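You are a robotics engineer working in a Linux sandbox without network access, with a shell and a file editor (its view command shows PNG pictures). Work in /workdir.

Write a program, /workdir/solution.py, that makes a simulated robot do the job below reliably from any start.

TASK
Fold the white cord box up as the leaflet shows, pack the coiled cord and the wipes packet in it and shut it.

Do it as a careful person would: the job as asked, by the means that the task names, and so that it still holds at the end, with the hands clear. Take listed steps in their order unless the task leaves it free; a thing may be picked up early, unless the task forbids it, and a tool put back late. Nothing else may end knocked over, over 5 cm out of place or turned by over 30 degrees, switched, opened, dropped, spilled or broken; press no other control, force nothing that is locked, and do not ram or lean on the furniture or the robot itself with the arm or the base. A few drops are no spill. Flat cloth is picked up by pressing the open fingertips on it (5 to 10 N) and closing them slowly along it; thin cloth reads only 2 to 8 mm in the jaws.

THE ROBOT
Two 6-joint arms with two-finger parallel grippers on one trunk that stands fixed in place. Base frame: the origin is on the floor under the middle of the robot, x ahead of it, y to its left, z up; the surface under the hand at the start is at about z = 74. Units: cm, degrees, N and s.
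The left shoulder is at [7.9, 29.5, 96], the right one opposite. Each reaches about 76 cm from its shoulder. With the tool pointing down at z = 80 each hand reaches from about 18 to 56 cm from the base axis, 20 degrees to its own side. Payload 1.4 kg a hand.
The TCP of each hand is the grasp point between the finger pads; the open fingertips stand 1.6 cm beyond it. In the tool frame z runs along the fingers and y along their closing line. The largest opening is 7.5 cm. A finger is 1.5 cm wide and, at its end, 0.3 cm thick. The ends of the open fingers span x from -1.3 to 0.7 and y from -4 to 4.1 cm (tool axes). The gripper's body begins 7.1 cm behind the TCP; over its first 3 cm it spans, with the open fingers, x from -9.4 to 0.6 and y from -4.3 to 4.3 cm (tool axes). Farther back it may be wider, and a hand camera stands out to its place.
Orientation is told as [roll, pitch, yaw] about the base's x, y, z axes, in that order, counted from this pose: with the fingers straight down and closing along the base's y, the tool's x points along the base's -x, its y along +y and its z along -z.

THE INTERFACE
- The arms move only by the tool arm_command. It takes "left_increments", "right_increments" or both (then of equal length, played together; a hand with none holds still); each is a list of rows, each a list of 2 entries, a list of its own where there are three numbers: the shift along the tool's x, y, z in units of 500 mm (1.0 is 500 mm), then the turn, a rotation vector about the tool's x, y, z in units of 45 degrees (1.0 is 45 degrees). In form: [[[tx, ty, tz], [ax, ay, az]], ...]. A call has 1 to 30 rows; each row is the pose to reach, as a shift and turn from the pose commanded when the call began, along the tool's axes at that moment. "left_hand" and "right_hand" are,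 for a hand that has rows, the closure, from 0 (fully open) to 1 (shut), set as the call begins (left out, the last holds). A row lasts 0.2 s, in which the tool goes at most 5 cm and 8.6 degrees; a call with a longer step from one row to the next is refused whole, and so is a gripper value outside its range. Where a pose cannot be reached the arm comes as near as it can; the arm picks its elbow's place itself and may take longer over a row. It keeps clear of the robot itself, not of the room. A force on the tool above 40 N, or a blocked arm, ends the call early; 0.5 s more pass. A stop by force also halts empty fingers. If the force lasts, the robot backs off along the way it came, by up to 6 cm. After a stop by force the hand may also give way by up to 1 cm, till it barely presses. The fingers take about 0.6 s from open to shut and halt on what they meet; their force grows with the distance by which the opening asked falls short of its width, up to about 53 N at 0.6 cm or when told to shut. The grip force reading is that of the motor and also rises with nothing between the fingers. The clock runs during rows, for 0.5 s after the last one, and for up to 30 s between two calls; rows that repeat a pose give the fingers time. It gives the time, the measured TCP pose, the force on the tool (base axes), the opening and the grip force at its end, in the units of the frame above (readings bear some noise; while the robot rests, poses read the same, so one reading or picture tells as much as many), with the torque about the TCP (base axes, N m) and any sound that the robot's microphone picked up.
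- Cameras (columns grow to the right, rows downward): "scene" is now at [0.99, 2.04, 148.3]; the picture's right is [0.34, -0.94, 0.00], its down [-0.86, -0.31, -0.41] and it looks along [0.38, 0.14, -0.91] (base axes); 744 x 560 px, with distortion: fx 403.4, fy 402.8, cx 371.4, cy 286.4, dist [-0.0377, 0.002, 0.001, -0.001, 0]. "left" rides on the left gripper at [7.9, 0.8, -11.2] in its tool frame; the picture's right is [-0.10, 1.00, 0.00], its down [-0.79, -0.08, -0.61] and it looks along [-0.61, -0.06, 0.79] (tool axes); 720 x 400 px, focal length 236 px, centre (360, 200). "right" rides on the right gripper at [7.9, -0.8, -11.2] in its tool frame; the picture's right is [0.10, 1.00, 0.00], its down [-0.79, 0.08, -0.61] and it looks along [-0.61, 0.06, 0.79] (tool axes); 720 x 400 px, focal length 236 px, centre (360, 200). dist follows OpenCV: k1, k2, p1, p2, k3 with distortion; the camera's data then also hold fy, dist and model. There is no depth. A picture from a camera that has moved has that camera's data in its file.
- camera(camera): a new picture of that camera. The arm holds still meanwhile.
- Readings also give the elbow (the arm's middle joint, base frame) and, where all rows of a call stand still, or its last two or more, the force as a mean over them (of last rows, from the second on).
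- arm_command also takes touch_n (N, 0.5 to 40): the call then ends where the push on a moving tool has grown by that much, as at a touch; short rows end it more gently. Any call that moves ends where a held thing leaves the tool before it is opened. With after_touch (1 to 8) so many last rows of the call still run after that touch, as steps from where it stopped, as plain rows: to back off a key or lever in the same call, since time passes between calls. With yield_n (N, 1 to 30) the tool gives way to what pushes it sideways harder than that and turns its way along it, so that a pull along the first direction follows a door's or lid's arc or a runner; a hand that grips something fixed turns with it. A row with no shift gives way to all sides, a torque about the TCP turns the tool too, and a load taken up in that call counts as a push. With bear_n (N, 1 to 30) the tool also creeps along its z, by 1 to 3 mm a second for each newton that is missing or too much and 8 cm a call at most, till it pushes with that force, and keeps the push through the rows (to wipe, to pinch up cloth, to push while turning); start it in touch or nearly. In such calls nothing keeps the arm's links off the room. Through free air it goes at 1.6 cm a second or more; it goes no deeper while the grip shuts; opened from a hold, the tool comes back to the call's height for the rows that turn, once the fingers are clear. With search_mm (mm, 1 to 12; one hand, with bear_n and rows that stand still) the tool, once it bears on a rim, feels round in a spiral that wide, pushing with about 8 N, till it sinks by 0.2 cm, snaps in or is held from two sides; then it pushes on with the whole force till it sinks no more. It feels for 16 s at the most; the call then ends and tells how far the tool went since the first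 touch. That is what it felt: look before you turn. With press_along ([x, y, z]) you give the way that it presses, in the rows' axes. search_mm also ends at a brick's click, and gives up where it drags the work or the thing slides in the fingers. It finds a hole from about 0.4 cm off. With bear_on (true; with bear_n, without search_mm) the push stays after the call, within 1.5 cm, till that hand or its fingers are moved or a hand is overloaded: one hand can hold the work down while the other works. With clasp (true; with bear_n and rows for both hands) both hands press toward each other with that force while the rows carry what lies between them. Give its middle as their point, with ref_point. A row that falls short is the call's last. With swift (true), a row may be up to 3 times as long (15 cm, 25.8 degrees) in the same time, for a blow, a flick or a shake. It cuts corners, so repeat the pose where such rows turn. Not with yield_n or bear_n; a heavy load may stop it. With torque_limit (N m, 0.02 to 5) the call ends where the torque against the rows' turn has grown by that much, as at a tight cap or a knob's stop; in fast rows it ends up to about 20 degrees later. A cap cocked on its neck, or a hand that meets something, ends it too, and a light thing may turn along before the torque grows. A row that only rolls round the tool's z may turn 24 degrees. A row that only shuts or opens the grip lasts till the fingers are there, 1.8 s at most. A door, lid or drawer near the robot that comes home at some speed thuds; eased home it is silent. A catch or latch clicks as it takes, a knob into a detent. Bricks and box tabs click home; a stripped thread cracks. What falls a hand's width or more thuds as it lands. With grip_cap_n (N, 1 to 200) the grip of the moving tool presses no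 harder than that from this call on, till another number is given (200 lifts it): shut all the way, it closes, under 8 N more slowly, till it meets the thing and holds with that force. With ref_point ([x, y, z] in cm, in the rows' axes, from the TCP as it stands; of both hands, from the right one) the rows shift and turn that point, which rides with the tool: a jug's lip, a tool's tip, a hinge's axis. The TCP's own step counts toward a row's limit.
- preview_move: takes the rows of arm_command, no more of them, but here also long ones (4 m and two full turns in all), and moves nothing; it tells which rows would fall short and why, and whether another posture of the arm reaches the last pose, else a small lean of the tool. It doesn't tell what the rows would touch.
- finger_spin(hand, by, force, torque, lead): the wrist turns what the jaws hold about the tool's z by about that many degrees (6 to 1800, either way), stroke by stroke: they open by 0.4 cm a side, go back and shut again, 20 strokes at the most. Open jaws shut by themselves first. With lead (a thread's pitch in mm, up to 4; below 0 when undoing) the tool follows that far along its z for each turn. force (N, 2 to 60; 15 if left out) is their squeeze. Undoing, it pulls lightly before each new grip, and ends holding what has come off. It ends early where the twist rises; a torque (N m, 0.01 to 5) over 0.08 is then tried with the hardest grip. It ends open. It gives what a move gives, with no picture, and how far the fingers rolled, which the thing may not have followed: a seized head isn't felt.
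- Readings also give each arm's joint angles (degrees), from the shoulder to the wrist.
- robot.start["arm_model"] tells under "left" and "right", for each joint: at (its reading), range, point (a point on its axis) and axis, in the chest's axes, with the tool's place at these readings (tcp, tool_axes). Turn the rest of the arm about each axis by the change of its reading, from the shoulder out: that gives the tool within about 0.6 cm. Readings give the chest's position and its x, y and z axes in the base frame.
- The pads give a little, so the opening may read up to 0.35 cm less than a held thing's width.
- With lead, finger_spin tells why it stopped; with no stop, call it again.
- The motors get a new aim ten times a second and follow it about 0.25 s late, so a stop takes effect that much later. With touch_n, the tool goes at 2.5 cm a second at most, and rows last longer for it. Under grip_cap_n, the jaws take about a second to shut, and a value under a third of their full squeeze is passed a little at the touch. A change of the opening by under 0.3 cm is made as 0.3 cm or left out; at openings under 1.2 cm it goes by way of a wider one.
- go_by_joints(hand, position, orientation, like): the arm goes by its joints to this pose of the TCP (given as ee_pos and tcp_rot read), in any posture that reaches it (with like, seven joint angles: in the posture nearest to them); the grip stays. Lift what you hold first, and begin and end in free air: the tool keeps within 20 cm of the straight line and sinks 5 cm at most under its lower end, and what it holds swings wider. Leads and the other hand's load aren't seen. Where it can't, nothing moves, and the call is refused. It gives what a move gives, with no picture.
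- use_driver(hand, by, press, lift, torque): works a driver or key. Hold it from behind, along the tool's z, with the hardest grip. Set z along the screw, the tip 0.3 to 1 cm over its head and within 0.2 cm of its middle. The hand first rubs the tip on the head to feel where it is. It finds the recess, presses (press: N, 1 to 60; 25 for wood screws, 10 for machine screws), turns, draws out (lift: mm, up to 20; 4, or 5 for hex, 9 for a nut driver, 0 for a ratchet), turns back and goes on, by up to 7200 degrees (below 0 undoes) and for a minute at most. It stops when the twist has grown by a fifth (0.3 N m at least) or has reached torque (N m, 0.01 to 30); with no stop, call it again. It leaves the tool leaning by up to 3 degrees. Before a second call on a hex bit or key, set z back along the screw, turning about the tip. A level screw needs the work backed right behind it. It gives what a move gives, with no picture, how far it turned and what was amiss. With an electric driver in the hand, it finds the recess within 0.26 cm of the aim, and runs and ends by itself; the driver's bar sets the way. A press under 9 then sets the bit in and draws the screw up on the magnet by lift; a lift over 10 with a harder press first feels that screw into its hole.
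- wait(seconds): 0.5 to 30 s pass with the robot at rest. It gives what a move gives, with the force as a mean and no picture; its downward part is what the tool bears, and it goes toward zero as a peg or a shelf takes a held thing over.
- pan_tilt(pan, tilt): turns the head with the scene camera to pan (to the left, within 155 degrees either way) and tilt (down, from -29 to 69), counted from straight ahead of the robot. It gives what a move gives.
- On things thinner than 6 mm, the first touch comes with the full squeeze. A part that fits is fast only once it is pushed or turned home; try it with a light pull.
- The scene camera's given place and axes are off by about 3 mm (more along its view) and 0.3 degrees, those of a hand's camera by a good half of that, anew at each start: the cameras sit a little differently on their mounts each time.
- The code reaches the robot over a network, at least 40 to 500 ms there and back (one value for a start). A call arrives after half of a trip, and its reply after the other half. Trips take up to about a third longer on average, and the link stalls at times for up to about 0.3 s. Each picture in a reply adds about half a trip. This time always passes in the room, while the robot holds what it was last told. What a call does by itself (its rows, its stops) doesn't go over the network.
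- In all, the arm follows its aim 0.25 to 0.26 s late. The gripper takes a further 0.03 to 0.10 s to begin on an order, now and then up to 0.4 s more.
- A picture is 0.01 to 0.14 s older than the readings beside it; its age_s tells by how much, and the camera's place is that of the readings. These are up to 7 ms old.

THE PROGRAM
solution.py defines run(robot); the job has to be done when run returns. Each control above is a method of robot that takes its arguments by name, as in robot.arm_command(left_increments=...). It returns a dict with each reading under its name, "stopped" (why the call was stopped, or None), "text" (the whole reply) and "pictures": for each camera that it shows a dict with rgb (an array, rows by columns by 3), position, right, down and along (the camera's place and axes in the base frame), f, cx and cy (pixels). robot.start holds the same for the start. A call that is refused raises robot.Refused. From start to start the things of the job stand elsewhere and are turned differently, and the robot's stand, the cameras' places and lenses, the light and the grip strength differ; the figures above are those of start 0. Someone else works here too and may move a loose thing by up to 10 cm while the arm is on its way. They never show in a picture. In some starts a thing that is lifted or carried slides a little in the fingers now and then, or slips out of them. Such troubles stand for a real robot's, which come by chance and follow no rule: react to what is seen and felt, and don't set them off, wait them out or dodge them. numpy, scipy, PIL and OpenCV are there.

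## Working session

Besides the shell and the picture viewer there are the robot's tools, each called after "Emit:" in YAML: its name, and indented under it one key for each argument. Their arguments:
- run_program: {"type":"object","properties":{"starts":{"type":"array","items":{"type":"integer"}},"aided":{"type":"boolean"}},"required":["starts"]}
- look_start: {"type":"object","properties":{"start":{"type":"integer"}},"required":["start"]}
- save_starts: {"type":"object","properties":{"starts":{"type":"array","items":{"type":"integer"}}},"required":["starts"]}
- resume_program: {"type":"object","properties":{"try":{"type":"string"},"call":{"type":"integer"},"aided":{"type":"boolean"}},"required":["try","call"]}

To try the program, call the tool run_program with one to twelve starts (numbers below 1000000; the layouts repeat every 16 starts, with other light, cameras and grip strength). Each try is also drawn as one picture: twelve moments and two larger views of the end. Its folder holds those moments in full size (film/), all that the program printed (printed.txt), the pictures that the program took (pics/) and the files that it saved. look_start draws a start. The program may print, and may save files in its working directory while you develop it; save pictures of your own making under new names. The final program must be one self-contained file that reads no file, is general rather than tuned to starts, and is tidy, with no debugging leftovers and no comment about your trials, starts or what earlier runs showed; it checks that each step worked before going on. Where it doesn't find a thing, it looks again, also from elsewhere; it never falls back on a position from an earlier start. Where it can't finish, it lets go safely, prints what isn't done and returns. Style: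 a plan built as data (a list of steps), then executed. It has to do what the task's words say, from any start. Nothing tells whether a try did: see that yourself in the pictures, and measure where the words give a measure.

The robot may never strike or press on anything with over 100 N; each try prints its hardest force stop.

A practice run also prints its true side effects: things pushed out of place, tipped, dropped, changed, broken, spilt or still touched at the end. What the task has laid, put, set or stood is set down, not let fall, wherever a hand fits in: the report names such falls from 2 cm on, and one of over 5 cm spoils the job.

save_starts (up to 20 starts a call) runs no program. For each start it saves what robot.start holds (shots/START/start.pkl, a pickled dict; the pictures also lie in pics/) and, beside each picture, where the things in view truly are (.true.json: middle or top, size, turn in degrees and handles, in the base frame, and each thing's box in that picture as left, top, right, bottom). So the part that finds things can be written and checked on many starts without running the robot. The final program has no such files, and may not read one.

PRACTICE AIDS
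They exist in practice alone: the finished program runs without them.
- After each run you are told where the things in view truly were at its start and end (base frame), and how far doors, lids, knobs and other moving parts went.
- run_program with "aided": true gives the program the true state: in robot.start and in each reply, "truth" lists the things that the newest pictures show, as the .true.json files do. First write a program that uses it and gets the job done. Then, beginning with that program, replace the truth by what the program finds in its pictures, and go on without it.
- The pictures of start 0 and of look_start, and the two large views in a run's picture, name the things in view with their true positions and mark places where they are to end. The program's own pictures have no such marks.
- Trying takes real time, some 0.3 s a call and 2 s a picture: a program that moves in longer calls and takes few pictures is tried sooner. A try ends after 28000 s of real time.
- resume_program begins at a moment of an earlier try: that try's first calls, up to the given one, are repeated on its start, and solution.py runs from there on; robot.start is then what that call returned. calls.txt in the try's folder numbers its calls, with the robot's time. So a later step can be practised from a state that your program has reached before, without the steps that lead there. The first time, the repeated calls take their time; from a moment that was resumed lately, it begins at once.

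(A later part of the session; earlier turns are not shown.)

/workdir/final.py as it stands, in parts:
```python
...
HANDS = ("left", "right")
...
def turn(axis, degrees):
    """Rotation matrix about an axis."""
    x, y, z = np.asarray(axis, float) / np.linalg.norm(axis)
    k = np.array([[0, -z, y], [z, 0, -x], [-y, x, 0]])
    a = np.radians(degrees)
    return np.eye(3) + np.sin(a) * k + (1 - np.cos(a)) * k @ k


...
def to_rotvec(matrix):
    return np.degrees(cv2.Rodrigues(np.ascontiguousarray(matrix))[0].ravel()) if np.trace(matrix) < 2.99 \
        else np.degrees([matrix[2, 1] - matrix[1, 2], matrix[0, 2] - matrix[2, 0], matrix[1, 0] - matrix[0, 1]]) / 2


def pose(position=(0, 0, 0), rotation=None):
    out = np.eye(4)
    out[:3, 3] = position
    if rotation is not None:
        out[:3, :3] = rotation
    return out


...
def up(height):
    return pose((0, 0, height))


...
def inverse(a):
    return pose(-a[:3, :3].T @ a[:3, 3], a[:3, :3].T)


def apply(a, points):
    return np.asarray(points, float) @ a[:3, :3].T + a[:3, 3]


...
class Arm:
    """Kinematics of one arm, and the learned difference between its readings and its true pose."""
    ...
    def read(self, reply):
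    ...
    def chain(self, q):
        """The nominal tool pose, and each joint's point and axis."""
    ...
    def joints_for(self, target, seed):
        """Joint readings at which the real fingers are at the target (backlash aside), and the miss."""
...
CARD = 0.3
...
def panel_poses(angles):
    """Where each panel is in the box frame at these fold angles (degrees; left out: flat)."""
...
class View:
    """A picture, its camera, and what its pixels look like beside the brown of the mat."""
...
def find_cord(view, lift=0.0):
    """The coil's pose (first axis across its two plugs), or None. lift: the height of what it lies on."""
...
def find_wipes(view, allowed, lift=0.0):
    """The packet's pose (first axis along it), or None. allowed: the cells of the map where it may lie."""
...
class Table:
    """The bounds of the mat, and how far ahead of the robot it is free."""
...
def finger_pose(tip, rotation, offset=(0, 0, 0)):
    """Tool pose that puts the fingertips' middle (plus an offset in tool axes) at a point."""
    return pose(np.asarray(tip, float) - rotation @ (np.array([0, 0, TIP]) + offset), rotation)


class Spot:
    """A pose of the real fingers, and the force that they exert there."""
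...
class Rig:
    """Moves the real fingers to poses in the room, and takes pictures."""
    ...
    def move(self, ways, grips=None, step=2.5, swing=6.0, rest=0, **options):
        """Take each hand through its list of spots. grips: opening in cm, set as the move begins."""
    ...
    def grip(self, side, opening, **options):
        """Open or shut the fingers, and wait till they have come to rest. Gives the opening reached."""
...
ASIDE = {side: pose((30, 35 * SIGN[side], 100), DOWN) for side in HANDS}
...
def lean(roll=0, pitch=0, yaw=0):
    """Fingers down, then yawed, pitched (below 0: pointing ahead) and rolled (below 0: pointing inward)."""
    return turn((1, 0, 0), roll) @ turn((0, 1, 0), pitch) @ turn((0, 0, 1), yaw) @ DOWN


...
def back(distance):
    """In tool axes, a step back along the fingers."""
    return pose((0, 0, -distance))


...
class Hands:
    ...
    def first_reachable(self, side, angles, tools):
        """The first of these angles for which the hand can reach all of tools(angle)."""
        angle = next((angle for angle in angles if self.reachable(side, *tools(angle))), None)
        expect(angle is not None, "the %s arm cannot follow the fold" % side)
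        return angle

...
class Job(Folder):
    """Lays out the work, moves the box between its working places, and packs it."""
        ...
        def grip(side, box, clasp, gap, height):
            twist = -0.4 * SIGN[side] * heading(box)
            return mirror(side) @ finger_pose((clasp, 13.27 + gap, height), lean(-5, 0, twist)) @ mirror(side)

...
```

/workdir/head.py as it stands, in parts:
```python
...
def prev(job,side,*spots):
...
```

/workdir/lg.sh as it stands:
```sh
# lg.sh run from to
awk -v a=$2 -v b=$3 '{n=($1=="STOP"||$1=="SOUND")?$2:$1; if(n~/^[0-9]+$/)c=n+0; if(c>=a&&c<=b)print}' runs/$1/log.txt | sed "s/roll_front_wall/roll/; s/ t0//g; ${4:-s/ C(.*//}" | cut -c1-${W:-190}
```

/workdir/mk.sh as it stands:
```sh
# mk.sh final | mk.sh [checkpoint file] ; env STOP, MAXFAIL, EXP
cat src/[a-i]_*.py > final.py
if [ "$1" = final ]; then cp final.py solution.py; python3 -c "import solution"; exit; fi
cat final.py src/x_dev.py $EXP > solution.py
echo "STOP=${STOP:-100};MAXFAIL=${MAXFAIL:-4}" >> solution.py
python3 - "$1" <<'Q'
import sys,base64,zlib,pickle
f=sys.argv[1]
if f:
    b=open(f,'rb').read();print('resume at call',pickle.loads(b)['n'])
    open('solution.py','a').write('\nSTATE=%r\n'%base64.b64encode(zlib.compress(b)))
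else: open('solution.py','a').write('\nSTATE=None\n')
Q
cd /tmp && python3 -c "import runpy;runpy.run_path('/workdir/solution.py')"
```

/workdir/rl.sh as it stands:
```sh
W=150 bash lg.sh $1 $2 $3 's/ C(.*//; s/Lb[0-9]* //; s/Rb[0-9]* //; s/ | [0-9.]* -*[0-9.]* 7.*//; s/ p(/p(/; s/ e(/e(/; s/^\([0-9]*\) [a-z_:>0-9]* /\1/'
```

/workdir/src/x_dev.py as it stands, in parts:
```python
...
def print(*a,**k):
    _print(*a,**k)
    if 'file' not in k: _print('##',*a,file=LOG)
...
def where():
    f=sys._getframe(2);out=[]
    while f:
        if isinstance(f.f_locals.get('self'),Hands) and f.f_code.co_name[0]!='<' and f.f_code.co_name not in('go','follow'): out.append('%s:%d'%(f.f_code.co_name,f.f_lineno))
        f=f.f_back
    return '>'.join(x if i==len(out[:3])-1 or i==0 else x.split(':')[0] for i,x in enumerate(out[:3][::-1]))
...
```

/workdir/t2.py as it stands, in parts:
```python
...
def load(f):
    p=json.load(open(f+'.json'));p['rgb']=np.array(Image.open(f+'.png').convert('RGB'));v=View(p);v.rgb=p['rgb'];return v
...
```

```bash
cd /workdir && grep -A12 "^X" runs/071*/log.txt | cut -c1-330
```

```text
X a [ 35. -30.  95.] -> [34.44, -30.17, 95.22] [-0.2, 0.2, 0.3] None []
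X b [ 30. -30.  86.] -> [29.85, -30.17, 85.79] [-0.2, 1.1, 0.2] None []
X c [ 30. -30.  80.] -> [30.22, -30.16, 80.47] [-0.2, -0.6, 0.2] None []
X into [ 14. -30.  80.] -> [21.48, -30.18, 80.04] [-0.2, 1.3, 0.0] None ["right hand out of reach, approached as far as the arm can: row 3 (row 3: the arm would meet the robot's body; short by 3.7 cm and 0.0 degrees)"]
X back [ 30. -30.  80.] -> [37.8, -30.19, 80.27] [-0.2, -1.0, 0.2] None []
X a [ 35. -30.  95.] -> [42.68, -30.21, 95.17] [-0.2, -1.0, 0.2] None []
X b [ 30. -30.  86.] -> [37.6, -30.16, 85.53] [-0.2, 1.3, 0.2] None []
X gbj [36.27, -30.17, 94.39] [-0.2, -2.8, 0.2] time: 16.1
left_ee_pos: [30.04, 35.09, 99.89]
left_tcp_rot: [0.0, 0.4, 0.0]
left_ft_force: [-5.0, -1.1, -2.2]
left_ft_torque: [0.05, -0.05, 0.07]
left_gripper_width: 7.5
left_grasp_force: 0.1
left_joint angles: [-10.1, 4.1, 0.0, 96.2, 80.2, 90.1, -10.1]
left_elbow: [9.81, 30.69, 122.29]
right_ee_pos: [36.27, -30.17, 94.39]
right_tcp_rot: [-0.2, -2.8, 0.2]
right_ft_force: [-2.2, 0.5, 0.6]
right_ft_torque: [-0.02, -0.15, 0.09]
--
X b [ 30. -30.  86.] -> [29.84, -30.11, 85.88] [-0.2, 1.1, 0.3] None []
X a [ 35. -30.  95.] -> [34.81, -30.14, 94.91] [-0.2, -0.7, 0.2] None []
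X b [ 30. -30.  86.] -> [29.8, -30.12, 85.88] [-0.2, 1.1, 0.3] None []
X far [ 64. -30.  86.] -> [54.11, -30.18, 86.09] [-0.2, -2.4, 0.3] None ['right hand out of reach, approached as far as the arm can: row 7 (row 7: joint 4 at its end (1 is at the shoulder); short by 3.1 cm and 0.0 degrees)']
X a [ 35. -30.  95.] -> [24.9, -30.14, 94.76] [-0.2, -0.7, 0.2] None []
X b [ 30. -30.  86.] -> [21.15, -30.13, 90.06] [-0.2, 2.1, 0.1] None ["right hand out of reach, approached as far as the arm can: row 2 (row 2: the arm would meet the robot's body; short by 1.3 cm and 0.0 degrees)"]
## calls 15  | 29.4 15.6 74.1 y-18.5 t0 C(49.0 33.3 74.8 y-151 t0) W(22.5 -16.3 74.8 y-30 t0) None
```

```bash
cd /workdir && cat > /tmp/exp4.py <<'E'

def exp(job,first):
    r=job.rig;job.rig.move({side:[Spot(ASIDE[side])] for side in HANDS},step=4)
    a=r.arms['right'];out=[];rng=np.random.default_rng(0)
    for op in (6.5,4,0):
        r.grip('right',op)
        for i in range(170):
            ang=(rng.uniform(-30,55),rng.uniform(-30,35),rng.uniform(-60,120));z=rng.choice([75,76,77,79,81,84]);y=rng.uniform(-20,0)
            R=lean(*ang);xs=36-0.8*np.arange(30)
            rows=[inverse(a.command)@pose((x,y,z),R) for x in xs]
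            try: rep=r.robot.preview_move(right_increments=[[(w[:3,3]/50).tolist(),(to_rotvec(w[:3,:3])/45).tolist()] for w in rows])
            except Exception: continue
            out.append((op,ang,z,y,rep['text']))
    pickle.dump(out,open('prev.pkl','wb'))
E
EXP=/tmp/exp4.py bash mk.sh; grep -n "WIPES_SIZE =\|CORD_RADIUS\|CORD_WALL =" src/*.py | head -4
```

```text
src/d_see.py:7:CORD_RADIUS, CORD_WALL = 3.8, 1.6           # of the coil's middle line, and its thickness
src/d_see.py:8:WIPES_SIZE = np.array([7.0, 4.2, 1.7])
src/d_see.py:208:    ring = np.abs(np.hypot(*np.meshgrid(cells, cells)) - CORD_RADIUS) < CORD_WALL / 2
src/d_see.py:213:    near = (np.linalg.norm(MAP - middle, axis=2) < CORD_RADIUS + CORD_WALL) & (teal > 0.2)
```

Emit:
run_program:
  starts: [9]
  aided: true

```text
start 9: the program ran to its end; ended at 162 s after 514 calls; force stops 0; side effects: none; picture: runs/072_start9/film.png
truly, at the start (base frame, cm): white cord box middle [29.4, 15.6, 74.1], turned -108.0 degrees; coiled cord middle [49.0, 33.3, 74.8], turned -151.0 degrees; white cord box inside top [29.6, 15.5, 74.3], turned -108.0 degrees; wipes packet middle [22.5, -16.3, 74.8], turned -30.0 degrees; white cord box right side middle [26.0, 5.4, 74.1], turned to 0.0 degrees (shut 90.0, open 0.0); white cord box right back ear middle [34.1, 2.7, 74.1], turned to 0.0 degrees (shut 90.0, open 0.0); white cord box right front ear middle [17.6, 8.2, 74.1], turned to -0.0 degrees (shut 90.0, open 0.0); white cord box left front ear middle [24.4, 28.6, 74.1], turned to -0.0 degrees (shut 90.0, open 0.0); white cord box right lid wing middle [42.5, 1.0, 74.1], turned to 0.0 degrees (shut 90.0, open 0.0); white cord box left side middle [32.8, 25.8, 74.1],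 turned to -0.0 degrees (shut 90.0, open 0.0); white cord box back wall middle [37.6, 12.8, 74.1], turned to -0.0 degrees (shut 90.0, open 0.0); white cord box front wall middle [21.2, 18.3, 74.1], turned to -0.0 degrees (shut 90.0, open 0.0); white cord box left back ear middle [40.9, 23.1, 74.1], turned to 0.0 degrees (shut 90.0, open 0.0); white cord box lid middle [45.3, 10.3, 74.1], turned to -0.0 degrees (shut 90.0, open 0.0); white cord box wall top middle [18.7, 19.1, 74.1], turned to -0.0 degrees (shut 90.0, open 0.0); white cord box inner wall middle [16.1, 20.0, 74.1], turned to -0.0 degrees (shut 90.0, open 0.0)
truly, at the end (base frame, cm): white cord box middle [29.4, 15.6, 74.1], turned -108.0 degrees; coiled cord middle [49.0, 33.3, 74.8], turned -151.0 degrees; white cord box inside top [29.6, 15.5, 74.3], turned -108.0 degrees; wipes packet middle [22.5, -16.3, 74.8], turned -30.0 degrees; orange patch cord middle [29.3, -31.0, 74.2]; blue patch cord middle [28.9, -40.4, 74.2]; white cord box left front ear middle [24.4, 28.6, 74.1], turned to -0.0 degrees (shut 90.0, open 0.0); white cord box left side middle [32.8, 25.8, 74.1], turned to -0.0 degrees (shut 90.0, open 0.0); blue plug middle [42.5, -38.0, 74.5], turned -90.0 degrees; orange plug middle [42.9, -33.4, 74.5], turned -90.0 degrees; orange plug middle [42.9, -28.6, 74.5], turned -90.0 degrees; blue plug middle [42.5, -42.8, 74.5], turned -90.0 degrees; white cord box left back ear middle [40.9, 23.1, 74.1], turned to 0.0 degrees (shut 90.0, open 0.0); teal plug middle [42.9, -47.4, 74.5], turned -90.0 degrees; white cord box front wall middle [21.2, 18.3, 74.1], turned to -0.0 degrees (shut 90.0, open 0.0); white cord box wall top middle [18.7, 19.1, 74.1], turned to -0.0 degrees (shut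 90.0, open 0.0)
truly, parts that move: white cord box right side turns from 90 (shut) to 0 (open) degrees: 0 at the start, 0 to 0 on the way, 0 at the end; white cord box right back ear turns from 90 (shut) to 0 (open) degrees: 0 at the start, 0 to 0 on the way, 0 at the end; white cord box right front ear turns from 90 (shut) to 0 (open) degrees: -0 at the start, -0 to -0 on the way, -0 at the end; white cord box left front ear turns from 90 (shut) to 0 (open) degrees: -0 at the start, -0 to -0 on the way, -0 at the end; white cord box right lid wing turns from 90 (shut) to 0 (open) degrees: 0 at the start, 0 to 0 on the way, 0 at the end; white cord box left side turns from 90 (shut) to 0 (open) degrees: -0 at the start, -0 to -0 on the way, -0 at the end; white cord box back wall turns from 90 (shut) to 0 (open) degrees: -0 at the start, -0 to -0 on the way, -0 at the end; white cord box front wall turns from 90 (shut) to 0 (open) degrees: -0 at the start, -0 to -0 on the way, -0 at the end
calls 514  | 29.4 15.6 74.1 y-18.5 t0 C(49.0 33.3 74.8 y-151 t0) W(22.5 -16.3 74.8 y-30 t0) None
```

```bash
cd /workdir && cat > /tmp/fitb.py <<'E'
import pickle,glob,re
exec(open('final.py').read())
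o=pickle.load(open(sorted(glob.glob('runs/072*/prev.pkl'))[-1],'rb'))
D=[]
for op,ang,z,y,t in o:
    m=re.search(r'short: row ([\d, ]+) \(row \d+: ([^;]*); short by ([\d.]+)',t)
    if m and 'body' in m.group(2):
        row=int(m.group(1).split(',')[0])
        if row>1: D.append((op,lean(*ang),z,y,36-0.8*(row-1)+0.4,ang))
print(len(o),len(D))
xs=np.arange(40,8,-0.05)
def pred(p,op,R,z):
    X0,Z0,r,b0,b1,h,r2=p
    pts=np.array([(7.9,-0.8,-11.2),(0,b0+b1*op,-h),(0,-b0-b1*op,-h),(-0.3,op/2,1),(-0.3,-op/2,1)])@R.T+(0,0,z)
    rad=np.array([r,r2,r2,1,1]);dz=np.maximum(pts[:,2]-Z0,0);dz[3:]=np.maximum(dz[3:],78-pts[3:,2])
    return np.max(np.where(dz<rad,X0+np.sqrt(np.maximum(rad**2-dz**2,0))-pts[:,0],0))
def res(p): return np.array([pred(p,op,R,z)-x for op,R,z,y,x,a in D])
from scipy.optimize import differential_evolution
best=None
for h in (2,5,8):
  for b1 in (0,.5):
    f=least_squares(res,[15.8,83.8,3,5-6*b1,b1,h,1.5],loss='soft_l1',f_scale=.5)
    if best is None or f.cost<best.cost: best=f
print(best.x.round(2),best.cost);e=res(best.x)
print(np.percentile(e,[1,5,25,50,75,95,99]).round(1))
for i in np.argsort(e)[:12]: print(D[i][0],np.round(D[i][5]),D[i][2],round(D[i][3]),round(D[i][4],1),e[i].round(1))
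E
python3 /tmp/fitb.py
```

```text
510 469
[16.4  84.86  1.8   3.07  0.29  5.23  0.91] 112.57845458619204
[-4.4 -2.6 -0.4  0.   0.4  1.1  1.8]
0 [ 41. -19.  33.] 84 -1 25.2 -8.4
6.5 [ 34. -24.  17.] 84 -16 23.6 -6.0
0 [ 31. -23. 119.] 79 0 26.8 -5.0
0 [ -1. -28. 114.] 81 -9 26.8 -4.6
0 [-23. -25.  46.] 77 -20 26.0 -4.5
0 [-23.  -9. 116.] 79 -2 25.2 -4.3
6.5 [-13. -28. 118.] 79 -4 27.6 -4.0
6.5 [ 19.  -4. 119.] 75 -2 26.0 -4.0
6.5 [-16.  -4. 104.] 81 -9 24.4 -3.9
6.5 [ 15.  23. 119.] 76 -17 22.8 -3.6
6.5 [ 51.  17. 116.] 76 -9 23.6 -3.5
4 [ -3.  -5. 102.] 81 -7 22.8 -3.5
```

```bash
cd /workdir && cat >> /tmp/fitb.py <<'E'
print('----')
def pred(p,op,R,z):
    X0,Z0,r,cx,cz,b0,b1,h,r2,bx,by,bz,r3,wz,r4,fx=p
    pts=np.array([(cx,0,cz),(fx,b0+b1*op,-h),(fx,-b0-b1*op,-h),(bx,by,bz),(bx,-by,bz),(0,0,wz)])@R.T+(0,0,z)
    rad=np.array([r,r2,r2,r3,r3,r4]);dz=np.maximum(pts[:,2]-Z0,0)
    return np.max(np.where(dz<rad,X0+np.sqrt(np.maximum(rad**2-dz**2,0))-pts[:,0],-30*(dz-rad)+X0-pts[:,0]).clip(14))
best=None;rng=np.random.default_rng(0)
for i in range(8):
    f=least_squares(res,np.array([16,84.5,2.5,7.9,-11.2,2,.3,5,2,-6,1,-8,3,-12,4,-2])+rng.normal(size=16)*np.array([.3,.5,.5,.5,.5,1,.1,2,.5,2,1,2,1,2,1,2]),loss='soft_l1',f_scale=.5,max_nfev=40)
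    if best is None or f.cost<best.cost: best=f
print(best.x.round(2),best.cost);e=res(best.x)
print(np.percentile(e,[1,5,25,50,75,95,99]).round(1))
for i in np.argsort(e)[:8]: print(D[i][0],np.round(D[i][5]),D[i][2],round(D[i][3]),round(D[i][4],1),e[i].round(1))
E
python3 /tmp/fitb.py | sed -n '/----/,$p'
```

```text
----
[ 14.41  85.05   3.21   8.35 -12.7   -0.     0.41   4.37   5.44  -8.21
   1.29  -9.53   4.84  -9.58   3.94  -1.95] 90.21186204914457
[-2.3 -1.5 -0.5  0.   0.5  1.1  3.3]
6.5 [ 34. -24.  17.] 84 -16 23.6 -4.7
6.5 [ 50. -24. -59.] 77 -14 26.0 -3.2
4 [ 54. -25. -55.] 77 -16 27.6 -2.7
4 [ -3.  29. -32.] 84 -15 18.8 -2.4
0 [ 13.  -8. -30.] 76 -6 26.0 -2.4
6.5 [ 27.  32. 107.] 84 -5 20.4 -2.3
6.5 [40.  8. 26.] 84 -19 18.8 -2.2
0 [ 40.  16. -13.] 84 -20 18.8 -2.2
```

```bash
cd /workdir && for s in 11 12 8 3; do echo == $s; awk '/==== step 18/{p=1} /==== step 19/{p=0} p' runs/066_start$s/log.txt | grep -E "put_down|LOC" | tail -9 | sed 's/Ls.*|| //; s/ | [LRFTIBDP][^|]*|/ |/; s/^\([0-9]*\) [a-z_:>0-9]* /\1/; s/ t0//g; s/p(0 0 0) //' | cut -c1-170; done
```

```text
== 11
552 LOC 33.7 2.9 y89.7 Lb90 B40 Lw90 Rw86 P53 | 33.6 1.9 74.1 y89.1 C(36.5 2.2 75.1 y-16) W(53.1 -23.1 74.8 y179)
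564 LOC 33.8 3.3 y90.2 Ls89 Lb90 F90 T80 I98 B40 Lw90 Rw86 P53 | 33.6 1.9 74.1 y89.2 C(36.5 2.2 75.1 y-16) W(28.8 1.5 82.5 y-92)
565 r(-4.8 0.2 7.8) e(-0.1 -0.1 0.0) w4.14 | 33.6 1.9 74.1 y89.2 C(36.5 2.2 75.1 y-16) W(29.0 1.9 82.5 y-91)
566 r(-5.0 0.4 0.7) e(-0.3 0.1 -0.0) w4.14 | 33.6 1.9 74.1 y89.2 C(36.5 2.2 75.1 y-16) W(28.9 1.8 75.4 y-91 t1)
567 r(-4.8 0.1 0.7) e(-0.0 -0.2 -0.1) w5.22 | 33.4 1.8 74.1 y88.5 C(37.3 2.3 75.1 y-15) W(28.9 2.0 75.1 y-92)
568 r(-4.6 0.0 7.9) e(0.1 -0.3 -0.1) w5.22 | 33.4 1.8 74.1 y88.2 C(37.2 2.3 75.1 y-15) W(28.9 1.9 75.1 y-92)
569 r(-3.5 38.5 24.4) e(0.4 0.1 0.0) w5.22 | 33.4 1.8 74.1 y88.2 C(37.2 2.3 75.1 y-15) W(28.9 1.9 75.1 y-92)
570 LOC 33.4 2.9 y89.3 Lb90 B40 Lw90 Rw86 P53 | 33.4 1.8 74.1 y88.2 C(37.2 2.3 75.1 y-15) W(28.9 1.9 75.1 y-92)
== 12
527 r(-5.0 0.3 8.0) e(-0.2 -0.0 0.2) w4.12 | 33.5 2.8 74.1 y90.0 C(36.2 3.4 75.1 y-13) W(28.9 2.8 82.1 y91 t3)
528 r(-4.5 0.3 7.6) e(0.2 -0.0 -0.2) w4.12 | 33.5 2.8 74.1 y90.0 C(36.2 3.4 75.1 y-13) W(29.2 2.9 81.8 y91 t3)
529 r(-4.8 0.5 7.5) e(-0.0 0.2 -0.2) w4.12 | 33.5 2.8 74.1 y90.0 C(36.2 3.4 75.1 y-13) W(29.1 2.6 81.6 y91 t2)
530 r(-4.8 0.3 7.8) e(-0.0 -0.0 0.1) w4.12 | 33.5 2.8 74.1 y90.0 C(36.2 3.4 75.1 y-13) W(29.1 2.8 81.9 y91 t3)
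531 r(-5.1 0.5 1.0) e(-0.3 0.2 0.3) w4.14 | 33.5 2.8 74.1 y90.0 C(36.2 3.4 75.1 y-13) W(28.9 2.6 75.2 y91 t1)
532 r(-4.8 0.2 0.8) e(-0.1 -0.1 0.0) w5.22 | 33.4 2.8 74.1 y89.9 C(37.2 3.5 75.1 y-12) W(28.8 2.6 75.1 y91)
533 r(-4.5 -0.1 7.9) e(0.2 -0.4 -0.1) w5.22 | 33.4 2.8 74.1 y89.9 C(37.1 3.5 75.1 y-12) W(28.8 2.6 75.1 y91)
534 r(-4.0 38.9 24.2) e(0.4 0.4 -0.2) w5.22 | 33.4 2.8 74.1 y90.0 C(37.1 3.5 75.1 y-12) W(28.8 2.6 75.1 y91)
535 LOC 33.2 3.0 y89.8 Lb90 B40 Lw90 Rw88 P53 | 33.4 2.8 74.1 y90.0 C(37.1 3.5 75.1 y-12) W(28.8 2.6 75.1 y91)
== 8
522 LOC 33.1 2.8 y89.6 B38 D3 Lw90 Rw87 P53 | 33.3 2.0 74.1 y90.0 C(36.1 2.5 75.1 y-12) W(52.4 -6.0 74.8 y2)
534 LOC 33.2 3.1 y90.0 Ls89 Rs89 Lb90 Rb89 F89 T82 I97 B38 D3 Lw90 Rw87 P53 | 33.3 2.0 74.1 y89.6 C(36.1 2.5 75.1 y-12) W(28.7 1.5 82.4 y89)
535 r(-4.9 0.4 7.7) e(-0.1 0.1 -0.0) w4.11 | 33.3 2.0 74.1 y89.6 C(36.1 2.5 75.1 y-12) W(28.5 1.5 82.5 y90)
536 r(-5.0 0.4 0.7) e(-0.2 0.1 -0.1) w4.11 | 33.3 2.0 74.1 y89.6 C(36.1 2.5 75.1 y-12) W(28.5 1.6 75.4 y90)
537 r(-4.8 0.1 0.6) e(-0.1 -0.2 -0.1) w5.20 | 33.0 1.9 74.1 y88.6 C(36.3 2.4 75.1 y-13) W(28.3 1.7 75.1 y89)
538 r(-4.5 -0.0 8.0) e(0.2 -0.3 0.0) w5.22 | 33.0 1.9 74.1 y88.6 C(36.3 2.4 75.1 y-13) W(28.3 1.7 75.1 y89)
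539 r(-3.2 38.1 24.1) e(0.0 -0.0 -0.2) w5.22 | 33.0 1.9 74.1 y88.6 C(36.3 2.4 75.1 y-13) W(28.3 1.7 75.1 y89)
540 LOC 32.9 2.8 y88.9 D2 Lw90 Rw87 P53 | 33.0 1.9 74.1 y0.0 C(36.3 2.4 75.1 y-13) W(28.3 1.7 75.1 y89)
== 3
523 LOC 32.8 3.1 y90.0 Lb91 B41 Lw90 Rw89 P52 | 32.6 3.3 74.1 y90.0 C(35.3 3.2 75.1 y157) W(53.0 -17.8 74.8 y-180)
554 LOC 32.8 3.2 y90.1 Lb91 B41 Lw90 Rw89 P52 | 32.6 3.3 74.1 y90.0 C(35.3 3.2 75.1 y157) W(52.3 -17.8 74.8 y-180)
567 LOC 32.9 3.2 y90.3 Ls89 Lb91 F89 T83 I96 B41 Lw90 Rw89 P52 | 32.6 3.3 74.1 y90.1 C(35.3 3.2 75.1 y157) W(27.7 3.0 82.4 y-90 t1)
568 r(-4.8 0.2 7.8) e(-0.0 -0.1 0.0) w4.10 | 32.6 3.3 74.1 y90.1 C(35.3 3.2 75.1 y157) W(27.7 3.0 82.4 y-90 t1)
569 r(-4.9 0.2 0.9) e(-0.1 -0.1 0.1) w4.10 | 32.6 3.3 74.1 y90.1 C(35.3 3.2 75.1 y157) W(27.8 3.1 75.5 y-90 t1)
570 r(-4.7 0.1 0.8) e(0.0 -0.2 0.0) w5.21 | 32.1 3.2 74.1 y89.3 C(35.7 3.2 75.1 y157) W(27.4 3.1 75.1 y-90)
571 r(-4.6 0.0 7.9) e(0.2 -0.3 -0.1) w5.21 | 32.1 3.2 74.1 y89.6 C(35.6 3.2 75.1 y157) W(27.4 3.1 75.1 y-90)
572 r(-2.9 38.4 24.1) e(0.2 0.2 -0.2) w5.21 | 32.1 3.2 74.1 y89.5 C(35.6 3.2 75.1 y157) W(27.4 3.1 75.1 y-90)
573 LOC 32.3 3.0 y89.2 Lb91 B41 Lw90 Rw89 P52 | 32.1 3.2 74.1 y90.0 C(35.6 3.2 75.1 y157) W(27.4 3.1 75.1 y-90)
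```

```bash
cd /workdir && sed -n '/^def find_cord/,/^def find_wipes/p' src/d_see.py; sed -n '/^class View/,/^def /p' src/d_see.py | head -60; ls runs/066_start11/pics | tail -8; sed -n '/^def track_box/,/^def camera_lift/p' src/d_see.py
```

```text
def find_cord(view, lift=0.0):
    """The coil's pose (first axis across its two plugs), or None. lift: the height of what it lies on."""
    teal = view.from_above(view.teal, lift + CORD_WALL / 2)
    cells = np.arange(-15, 16) * CELL
    ring = np.abs(np.hypot(*np.meshgrid(cells, cells)) - CORD_RADIUS) < CORD_WALL / 2
    share = cv2.filter2D(teal, -1, np.where(ring, 1.0, -0.5) / ring.sum(), borderType=cv2.BORDER_CONSTANT)
    if share.max() < 0.3:
        return None
    middle = MAP[np.unravel_index(share.argmax(), share.shape)]
    near = (np.linalg.norm(MAP - middle, axis=2) < CORD_RADIUS + CORD_WALL) & (teal > 0.2)
    points, weights = MAP[near][:, :2], np.sqrt(teal[near])
    centre = least_squares(lambda c: (np.linalg.norm(points - c, axis=1) - CORD_RADIUS) * weights, middle[:2]).x
    around = np.exp(2j * np.pi * np.arange(60) / 60)
    inside = np.c_[centre + 2.3 * np.c_[around.real, around.imag], np.full(60, TABLE_Z + lift + 0.6)]
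    plugs = np.clip(view.sample(view.grey * ~view.teal, view.project(inside)) - 1.1, 0, 0.6)
    return flat_pose(*centre, np.degrees(np.angle((plugs * around ** 2).sum())) / 2, TABLE_Z + lift)


def find_wipes(view, allowed, lift=0.0):
class View:
    """A picture, its camera, and what its pixels look like beside the brown of the mat."""

    def __init__(self, picture):
        axes = np.array([picture["right"], picture["down"], picture["along"]], float).T
        self.pose = pose(picture["position"], Rotation.from_matrix(axes).as_matrix())
        self.focal = np.array([picture["f"], picture.get("fy", picture["f"])], float)
        self.centre = np.array([picture["cx"], picture["cy"]], float)
        self.dist = np.array(picture.get("dist", np.zeros(5)), float)
        image = np.asarray(picture["rgb"], np.float32) + 2
        smooth = cv2.GaussianBlur(image, (0, 0), 0.8)
        self.size = np.array(image.shape[1::-1])
        brown = self.find_brown(smooth)
        self.grey = (image[..., 1:] / brown[1:]).mean(axis=2)
        red, green, blue = (smooth / brown).transpose(2, 0, 1)
        bright, cold, greenish = (red + green + blue) / 3, np.log(blue / red), np.log(green / red)
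        self.mat = (cold < 0.18) & (bright > 0.25) & (bright < 1.55)
        self.white = (cold > 0.15) & (cold < 0.6) & (bright > 1.1)
        self.teal = (greenish > 0.55) & (cold - greenish < 0.33) & (green > 0.6)
        self.blue = (cold > 0.8) & (cold - greenish > 0.42) & (blue > 0.6)
        self.bluish = (cold > 0.62) & (cold - greenish > 0.33) & (blue > 0.6)

    def find_brown(self, image):
        """The colour of the warmest tenth of what the picture shows of the table in front of the robot."""
        pixels = np.mgrid[2:self.size[0]:4, 2:self.size[1]:4].reshape(2, -1).T
        x, y, _ = self.shadow(apply(self.pose, 100 * np.c_[(pixels - self.centre) / self.focal, np.ones(len(pixels))])).T
        columns, rows = pixels[(x > 20) & (x < 62) & (np.abs(y - 5) < 42)].T
        if len(rows) < 50:
            raise Failure("the camera does not face the table")
        colours = image[rows, columns]
        warmth = np.log(colours[:, 0] / colours[:, 2]) * (colours[:, 0] > 60)
        return np.median(colours[np.abs(warmth - np.percentile(warmth, 92)) < 0.08], axis=0)

    def distort(self, x, y):
        k1, k2, p1, p2, k3 = self.dist
        r = np.minimum(x * x + y * y, 4.0)
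        gain = 1 + r * (k1 + r * (k2 + r * k3))
        return x * gain + 2 * p1 * x * y + p2 * (r + 2 * x * x), y * gain + p1 * (r + 2 * y * y) + 2 * p2 * x * y

    def project(self, points, camera=None):
        local = apply(inverse(self.pose if camera is None else camera), points)
        depth = np.maximum(local[..., 2], 0.5)
        return np.stack(self.distort(local[..., 0] / depth, local[..., 1] / depth), -1) * self.focal + self.centre

    def shadow(self, points):
        """The points of the table that these points hide."""
        eye = self.pose[:3, 3]
        return eye + (points - eye) * ((TABLE_Z - eye[2]) / np.minimum(points[:, 2] - eye[2], -1))[:, None]

    def sample(self, image, pixels):
        return map_coordinates(image.view(np.uint8) if image.dtype == bool else image,
                               [pixels[..., 1], pixels[..., 0]], output=np.float32, order=1)

    def from_above(self, image, height=0.0):
        """An image laid out on the map, as if all that it shows were this high over the table."""
        return self.sample(image, self.project(MAP + (0, 0, height)))

    def inside(self, pixels):
        return ((pixels > 1) & (pixels < self.size - 2)).all(axis=-1)

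739_scene.json
739_scene.png
761_scene.json
761_scene.png
763_scene.json
763_scene.png
782_scene.json
782_scene.png
def track_box(view, box, angles):
    """Refine the box's pose and the angles of its folds: (score, pose, angles), or None if the picture belies them."""
    names = list(angles)
    spread = np.array([1.0, 1.0, 4.0] + [4.0] * len(names))
    for reaches in ((12, 6, 3), (3, 2)):
        outline = Outline(box, angles, view.pose[:3, 3])

        def state(x):
            return box @ flat_pose(*x[:3]), {name: angles[name] + change for name, change in zip(names, x[3:])}
        x, covariance = fit_edges(view, lambda x: view.project(outline.points(*state(x))), outline.ridge, spread, reaches)
        box, angles = state(x)
    borne, belied = support(view, view.project(outline.points(box, angles)), outline.ridge)
    sure = (np.sqrt(np.diag(covariance)[:3]) < (0.1, 0.1, 0.6)).all()
    return (borne - 2 * belied, box, angles) if sure and borne > max(35, 6 * belied, 0.4 * len(outline.ridge)) else None


def best_of(tracks):
    return max(filter(None, tracks), key=lambda track: track[0], default=None)


def scan_fold(view, box, angles, name):
    """The angle of one fold that fits the picture best."""
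    family = [name]
    for other, panel in PANELS.items():
        if panel[0] in family:
            family.append(other)

    def score(angle):
        tried = {**angles, name: angle}
        outline = Outline(box, tried, view.pose[:3, 3], family)
        if not len(outline.ridge):
            return 0
        borne, belied = support(view, view.project(outline.points(box, tried)), outline.ridge)
        return borne - belied
    tried = np.arange(-12, 103, 2)
    return float(tried[np.argmax(np.convolve([score(angle) for angle in tried], (1, 2, 1), "same"))])


def camera_lift(view, blank):
```

```bash
cd /workdir && cat > /tmp/pv.py <<'E'
import json,glob,pickle,sys
from PIL import Image
exec(open('/workdir/final.py').read())
np.set_printoptions(precision=2,suppress=True)
def load(f,lift=0):
    d=json.load(open(f[:-4]+'.json'));d['rgb']=np.array(Image.open(f).convert('RGB'));v=View(d);v.pose=up(lift)@v.pose;return v
def state(run,i): return pickle.load(open('/workdir/runs/%s/ck_%02d.pkl'%(run,i),'rb'))
E
ls runs/066_start11/pics | grep scene.png | tail -22 | tr '\n' ' '; python3 - <<'E'
exec(open('/tmp/pv.py').read())
for s in (11,12,8,3,15):
    run='066_start%d'%s
    for i in (18,19):
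        st=state(run,i);fs=[f for f in sorted(glob.glob('runs/%s/pics/*scene.png'%run)) if int(f.split('/')[-1][:3])<=st['n']]
        v=load(fs[-1],st['rig']['camera_lift']);c=find_cord(v,0.3);box=st['job']['box']
        w=find_wipes(v,st['table']['cells']|True,0.3)
        print(s,i,st['n'],fs[-1][-13:],None if c is None else (inverse(box)@c)[:2,3],None if w is None else (inverse(box)@w)[:2,3])
E
```

```text
540_scene.png 542_scene.png 545_scene.png 557_scene.png 558_scene.png 560_scene.png 571_scene.png 584_scene.png 591_scene.png 592_scene.png 604_scene.png 610_scene.png 611_scene.png 613_scene.png 669_scene.png 671_scene.png 673_scene.png 737_scene.png 739_scene.png 761_scene.png 763_scene.png 782_scene.png 11 18 551 545_scene.png [ 39.13 -13.59] [-52.29   6.91]
11 19 570 560_scene.png [ 39.28 -13.45] [-55.1   10.62]
12 18 513 502_scene.png [ 37.03 -15.29] [-51.01 -49.87]
12 19 535 531_scene.png [ 37.18 -15.12] [-47.69   3.67]
8 18 521 512_scene.png [ 37.81 -14.44] [-44.61   6.67]
8 19 540 538_scene.png [ 38.01 -14.27] [-41.9    1.19]
3 18 522 520_scene.png [ 37.81 -14.38] [-51.54 -51.01]
3 19 573 561_scene.png [-0.01 -3.27] [-48.17   2.87]
15 18 600 596_scene.png None [-52.7   -4.28]
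15 19 624 623_scene.png None [-52.44   2.46]
```

```bash
cd /workdir && grep -c camera runs/066_start11/calls.txt; ls runs/066_start11/pics/*.png | wc -l; cat >> /tmp/pv.py <<'E'
def pic_at(run,n):
    cams=[int(l.split()[0]) for l in open('/workdir/runs/%s/calls.txt'%run) if l.split()[-1].startswith('camera') or ' camera' in l]
    fs=[f for f in sorted(glob.glob('/workdir/runs/%s/pics/*.png'%run),key=lambda f:int(f.split('/')[-1].split('_')[0])) if not f.split('/')[-1].startswith('000')]
    assert len(cams)==len(fs),(len(cams),len(fs))
    return [f for c,f in zip(cams,fs) if c<=n][-1]
E
python3 - <<'E'
exec(open('/tmp/pv.py').read())
for s in (11,12,8,3,15):
    run='066_start%d'%s
    for i in (18,19):
        st=state(run,i);f=pic_at(run,st['n'])
        v=load(f,st['rig']['camera_lift']);c=find_cord(v,0.3);box=st['job']['box']
        print(s,i,st['n'],f[-13:],None if c is None else (inverse(box)@c)[:2,3])
E
```

```text
111
114
11 18 551 591_scene.png [ 0.26 -2.88]
11 19 570 610_scene.png [ 0.4  -3.86]
12 18 513 551_scene.png [ 0.45 -2.71]
12 19 535 573_scene.png [ 0.66 -3.82]
8 18 521 560_scene.png [ 0.51 -2.86]
8 19 540 579_scene.png [ 0.49 -3.37]
3 18 522 560_scene.png [-0.21 -2.77]
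3 19 573 611_scene.png [-0.01 -3.59]
15 18 600 639_scene.png [ 0.58 -2.85]
15 19 624 663_scene.png [ 0.75 -3.83]
```

```bash
cd /workdir && W=175 bash lg.sh 066_start15 452 484 's/ C(.*//; s/Ls[0-9]* //g; s/Rs[0-9]* //g; s/[LR][fb][0-9]* //g; s/F[0-9]* T[0-9]* I[0-9]* //g; s/ p(0 0 0)//g'
```

```text
452 LOC 37.7 -6.1 y90.2 B39 D3 Rw85 || D4 | 37.4 -6.0 74.1 y90.0
==== end 14 True D4 | 37.4 -6.0 74.1 y90.0
==== step 15 fold the lid's left wing call 452 t 1230
453 LOC 37.7 -6.1 y90.2 B39 D3 Rw85 || D4 | 37.4 -6.0 74.1 y90.0
454 fold_wing:1182>hold>approach:947  r(-1.9 -0.5 7.7) e(-0.4 0.5 -0.3) w0.00 | B38 D4 | 37.4 -6.0 74.1 y90.0
455 LOC 37.7 -6.2 y90.1 B38 D4 Rw85 || B38 D4 | 37.4 -6.0 74.1 y90.0
456 fold_wing:1182>hold>hold_at_once:963  r(-2.0 -0.8 1.8) e(-0.5 0.2 -0.2) w0.00 | B38 D4 | 37.4 -6.0 74.1 y90.0
457 fold_wing:1182>hold>hold_at_once:964  r(-1.6 -0.8 0.1) e(-0.1 0.2 -0.2) p(0 0 -20) w0.00 | B38 D4 | 37.4 -6.0 74.1 y90.0
458 LOC 37.8 -6.1 y90.2 B38 D4 Rw85 || B38 D4 | 37.4 -6.0 74.1 y90.0
459 fold_wing:1194  l(-10.6 21.7 12.1) e(-0.2 0.3 0.0) w6.01 | B38 | 37.4 -6.0 74.1 y90.0
460 fold_wing:1195  l(-11.7 16.4 7.2) e(-1.3 0.4 -0.6) w6.01 | B46 D7 | 37.4 -6.0 74.1 y90.0
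461 fold_wing:1196  l(-10.3 16.0 7.8) e(0.1 0.0 0.0) w6.01 | B48 D6 | 37.4 -6.0 74.1 y90.0
462 fold_wing:1197  l(-9.4 14.7 9.6) e(-0.1 -0.0 0.2) w0.00 | B49 D6 | 37.4 -6.0 74.1 y89.9
463 fold_wing:1198  l(-9.4 14.7 9.6) e(-0.1 -0.0 0.2) w0.00 | B49 D6 | 37.4 -6.0 74.1 y89.9
## Could not fold the lid's left wing: the left lid wing is not between the fingers.
464 let_go:1521>withdraw:935  l(-8.7 20.2 14.1) e(0.7 -0.0 0.2) w0.00 | B44 | 37.4 -6.0 74.1 y90.0
465 let_go:1521>withdraw:935  r(-1.4 1.4 6.8) e(0.3 -0.2 0.1) w0.00 | B44 | 37.4 -6.0 74.1 y90.0
466 let_go:1522>aside>rise:930  r(-1.6 1.5 7.9) e(0.0 -0.1 -0.1) w0.00 | B44 | 37.4 -6.0 74.1 y90.0
467 let_go:1522>aside:943  l(-7.2 41.1 24.0) e(0.4 -0.0 -0.3) w0.00 r(-8.1 29.0 24.6) e(-0.2 0.2 0.3) w0.00 | D6 Rw85 | 37.4 -6.0 74.1 y89.9
==== end 15 False D6 Rw85 | 37.4 -6.0 74.1 y89.9
##   at call 467 D6 Rw85 | 37.4 -6.0 74.1 y89.9
==== step 15 fold the lid's left wing call 467 t 1266
468 LOC 37.7 -6.1 y90.1 B43 D6 Lw2 Rw85 || D6 | 37.4 -6.0 74.1 y90.0
469 fold_wing:1182>hold>approach:947  r(-2.0 -0.4 7.8) e(-0.5 0.6 -0.2) w0.00 | B44 D6 | 37.4 -6.0 74.1 y90.0
470 LOC 37.7 -6.1 y90.1 B42 D7 Lw2 Rw85 || B44 D6 | 37.4 -6.0 74.1 y90.0
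471 fold_wing:1182>hold>hold_at_once:963  r(-2.0 -0.7 1.8) e(-0.5 0.3 -0.2) w0.00 | B44 D6 | 37.4 -6.0 74.1 y90.0
472 fold_wing:1182>hold>hold_at_once:964  r(-1.7 -0.7 0.1) e(-0.2 0.3 -0.2) p(0 0 -20) w0.00 | B44 D6 | 37.4 -6.0 74.1 y90.0
473 LOC 37.7 -6.1 y90.1 B43 D6 Lw2 Rw85 || B44 D6 | 37.4 -6.0 74.1 y90.0
474 fold_wing:1194  l(-10.4 20.5 13.6) e(-0.0 0.2 0.2) w5.98 | B44 | 37.4 -6.0 74.1 y90.0
   STOP 475 stopped in row 3 (left hand): the force on the tool passed its limit at 40 N (the readings are from after the stop); the commanded pose is now the mea
475 fold_wing:1195  l(-11.9 17.1 8.7) e(-1.5 1.8 0.1) w5.98 | B46 | 37.4 -6.0 74.1 y90.0
## Could not fold the lid's left wing: a move was cut short: stopped in row 3 (left hand): the force on the tool passed its limit at 40 N (the readings are from after the stop
476 let_go:1520  l(-12.4 17.4 8.6) e(-0.5 0.3 -0.1) w7.48 | B47 | 37.4 -6.0 74.1 y90.0
## Could not let go: the left arm cannot reach [26. 17. 89.].
477 let_go:1520  l(-12.4 17.4 8.6) e(-0.0 0.0 0.0) w7.48 | B47 | 37.4 -6.0 74.1 y90.0
## Could not let go: the left arm cannot reach [26. 17. 89.].
478 let_go:1520  l(-12.4 17.4 8.6) e(-0.0 0.0 0.0) w7.48 | B47 | 37.4 -6.0 74.1 y90.0
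## Could not let go: the left arm cannot reach [26. 17. 89.].
479 let_go:1520  l(-12.4 17.4 8.6) e(0.0 -0.0 0.0) w7.48 | B47 | 37.4 -6.0 74.1 y90.0
## Could not let go: the left arm cannot reach [26. 17. 89.].
==== end 15 False B47 | 37.4 -6.0 74.1 y90.0
##   at call 479 B47 | 37.4 -6.0 74.1 y90.0
==== step 15 fold the lid's left wing call 479 t 1298
480 LOC 37.7 -6.1 y90.2 B47 D6 Lw2 Rw85 || B47 | 37.4 -6.0 74.1 y90.0
481 fold_wing:1182>hold>approach:947  r(-0.4 -1.5 8.3) e(1.1 -0.5 0.3) w0.00 | B47 D6 | 37.4 -6.0 74.2 y90.0
482 LOC 37.7 -6.1 y90.2 B47 D6 Lw2 Rw85 || B47 D6 | 37.4 -6.0 74.2 y90.0
483 fold_wing:1182>hold>hold_at_once:963  r(-2.0 -0.6 1.8) e(-0.5 0.4 -0.2) w0.00 | B47 | 37.4 -6.0 74.2 y90.0
484 fold_wing:1182>hold>hold_at_once:964  r(-1.7 -0.5 0.1) e(-0.2 0.5 -0.2) p(0 0 -20) w0.00 | B47 | 37.4 -6.0 74.1 y90.0
```

```bash
cd /workdir && for s in 1 3 8 10 11 12 13 15; do echo -n "$s: "; awk '/==== step 15/{p=1} /==== step 16/{p=0} p' runs/066_start$s/log.txt | grep -E "fold_wing:119[45]" | head -2 | sed 's/ C(.*//; s/Ls[0-9]* //g; s/Rs[0-9]* //g; s/[LR][fb][0-9]* //g; s/F[0-9]* T[0-9]* I[0-9]* //g; s/ p(0 0 0)//g; s/fold_wing:1.... //; s/ t0//; s/ | [0-9.]* -*[0-9.]* 7.*//' | tr '\n' ' '; echo; done; cat >> /tmp/pv.py <<'E'
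def mkjob(st):
    job=Job.__new__(Job);job.__dict__.update(st['job']);job.view=None
    job.table=Table.__new__(Table);job.table.__dict__.update(st['table'])
    rig=job.rig=Rig.__new__(Rig);rig.__dict__.update(st['rig']);rig.arms={}
    for s,d in st['arms'].items():
        rig.arms[s]=Arm.__new__(Arm);rig.arms[s].__dict__.update(d)
    return job
E
python3 - <<'E'
exec(open('/tmp/pv.py').read())
for s in (1,3,8,10,11,12,13,15):
    self=mkjob(state('066_start%d'%s,15));side,name,outward='left','left lid wing',1;rest=self.angles['back wall'];now=0
    def at(angle, back_wall=65, hand_angle=0):
        hand_angle = max(angle, hand_angle)
        axes, panel = (self.box @ panel_poses({"back wall": back_wall, name: a})[name] for a in (hand_angle, angle))
        radial, upward = outward * axes[:3, 1], axes[:3, 0]
        rotation = np.c_[-radial, np.cross(upward, radial), -upward] @ turn((0, 1, 0), np.interp(hand_angle, (100, 160), (0, 12)))
        return finger_pose(apply(panel, (18.6, outward * 10.4, CARD / 2)), rotation)
    first = self.first_reachable(side, now + np.arange(0, 60, 3), lambda a: (at(now, rest, a) @ back(7), at(now, rest, a), at(a, rest)))
    a=self.rig.arms[side];q,_=a.joints_for(at(0,rest,first),a.aim);T=a.chain(q)[0]
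    print(s,self.box[:2,3],rest.round(),first,q.round(),'body',apply(T,(-9,0,-8)),'cam',apply(T,(8,0,-12)),self.box[:2,3]-[0,0])
E
```

```text
1: 477 l(-10.5 20.7 13.3) e(-0.1 0.4 -0.2) w6.00 | B43 P-4 478 l(-11.6 16.0 7.8) e(-1.2 0.8 -0.9) w6.00 | B43 D-2 
3: 447 l(-10.5 20.2 13.8) e(-0.1 0.1 0.1) w6.00 | B44 P-4 448 l(-11.5 15.6 8.0) e(-1.1 0.5 -0.8) w6.00 | B44 
8: 452 l(-10.5 20.5 13.7) e(-0.1 0.3 0.1) w6.02 | B42 P-4 453 l(-11.7 15.7 7.9) e(-1.3 0.6 -0.8) w6.02 | B42 P-4 
10: 451 l(-10.6 20.4 13.8) e(-0.2 0.3 0.2) w6.01 | B44 P-4 452 l(-11.5 15.7 8.0) e(-1.1 0.5 -0.7) w6.01 | B44 
11: 484 l(-10.4 20.5 13.7) e(-0.0 0.2 0.2) w5.99 | B44 485 l(-11.7 15.7 7.8) e(-1.3 0.5 -0.8) w5.99 | B44 
12: 444 l(-10.6 20.5 13.6) e(-0.2 0.2 0.1) w6.00 | B44 445 l(-11.2 15.7 8.2) e(-0.8 0.5 -0.5) w6.00 | B44 D-2 
13: 448 l(-10.5 19.9 14.2) e(-0.1 0.2 0.1) w6.00 | B45 449 l(-11.8 15.4 8.4) e(-1.4 0.6 -0.7) w6.00 | B45 
15: 459 l(-10.6 21.7 12.1) e(-0.2 0.3 0.0) w6.01 | B38 460 l(-11.7 16.4 7.2) e(-1.3 0.4 -0.6) w6.01 | B46 D7 
1 [37.5  -6.79] 45.0 39 [ 34.  -8. 158.  -1.  53. -97.] body [18.93 10.79 94.06] cam [32.27 20.94 89.13] [37.5  -6.79]
3 [38.   -5.54] 44.0 42 [ 28.  -6. 155.   4.  52. -97.] body [20.81 11.97 93.83] cam [32.82 23.36 88.27] [38.   -5.54]
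8 [37.68 -6.42] 44.0 45 [ 29.  -0. 151.   4.  50. -97.] body [21.96 10.64 93.77] cam [34.1  21.59 87.63] [37.68 -6.42]
10 [37.55 -6.53] 44.0 45 [ 31.  -2. 153.   2.  52. -97.] body [21.16 10.44 93.5 ] cam [33.67 21.26 87.92] [37.55 -6.53]
11 [37.69 -6.34] 44.0 45 [ 32.  -3. 153.   2.  52. -96.] body [21.03 10.28 94.03] cam [33.69 21.01 88.58] [37.69 -6.34]
12 [38.18 -6.38] 43.0 42 [ 29.  -3. 155.  -0.  49. -99.] body [20.83 11.4  93.69] cam [33.58 21.8  87.84] [38.18 -6.38]
13 [38.01 -6.14] 45.0 39 [ 34.  -6. 155.  -0.  56. -98.] body [19.74 10.17 93.79] cam [33.18 20.56 89.76] [38.01 -6.14]
15 [37.75 -6.11] 39.0 57 [ 21.   1. 155.   2.  41. -90.] body [22.84 13.44 93.76] cam [31.52 25.27 84.28] [37.75 -6.11]
```

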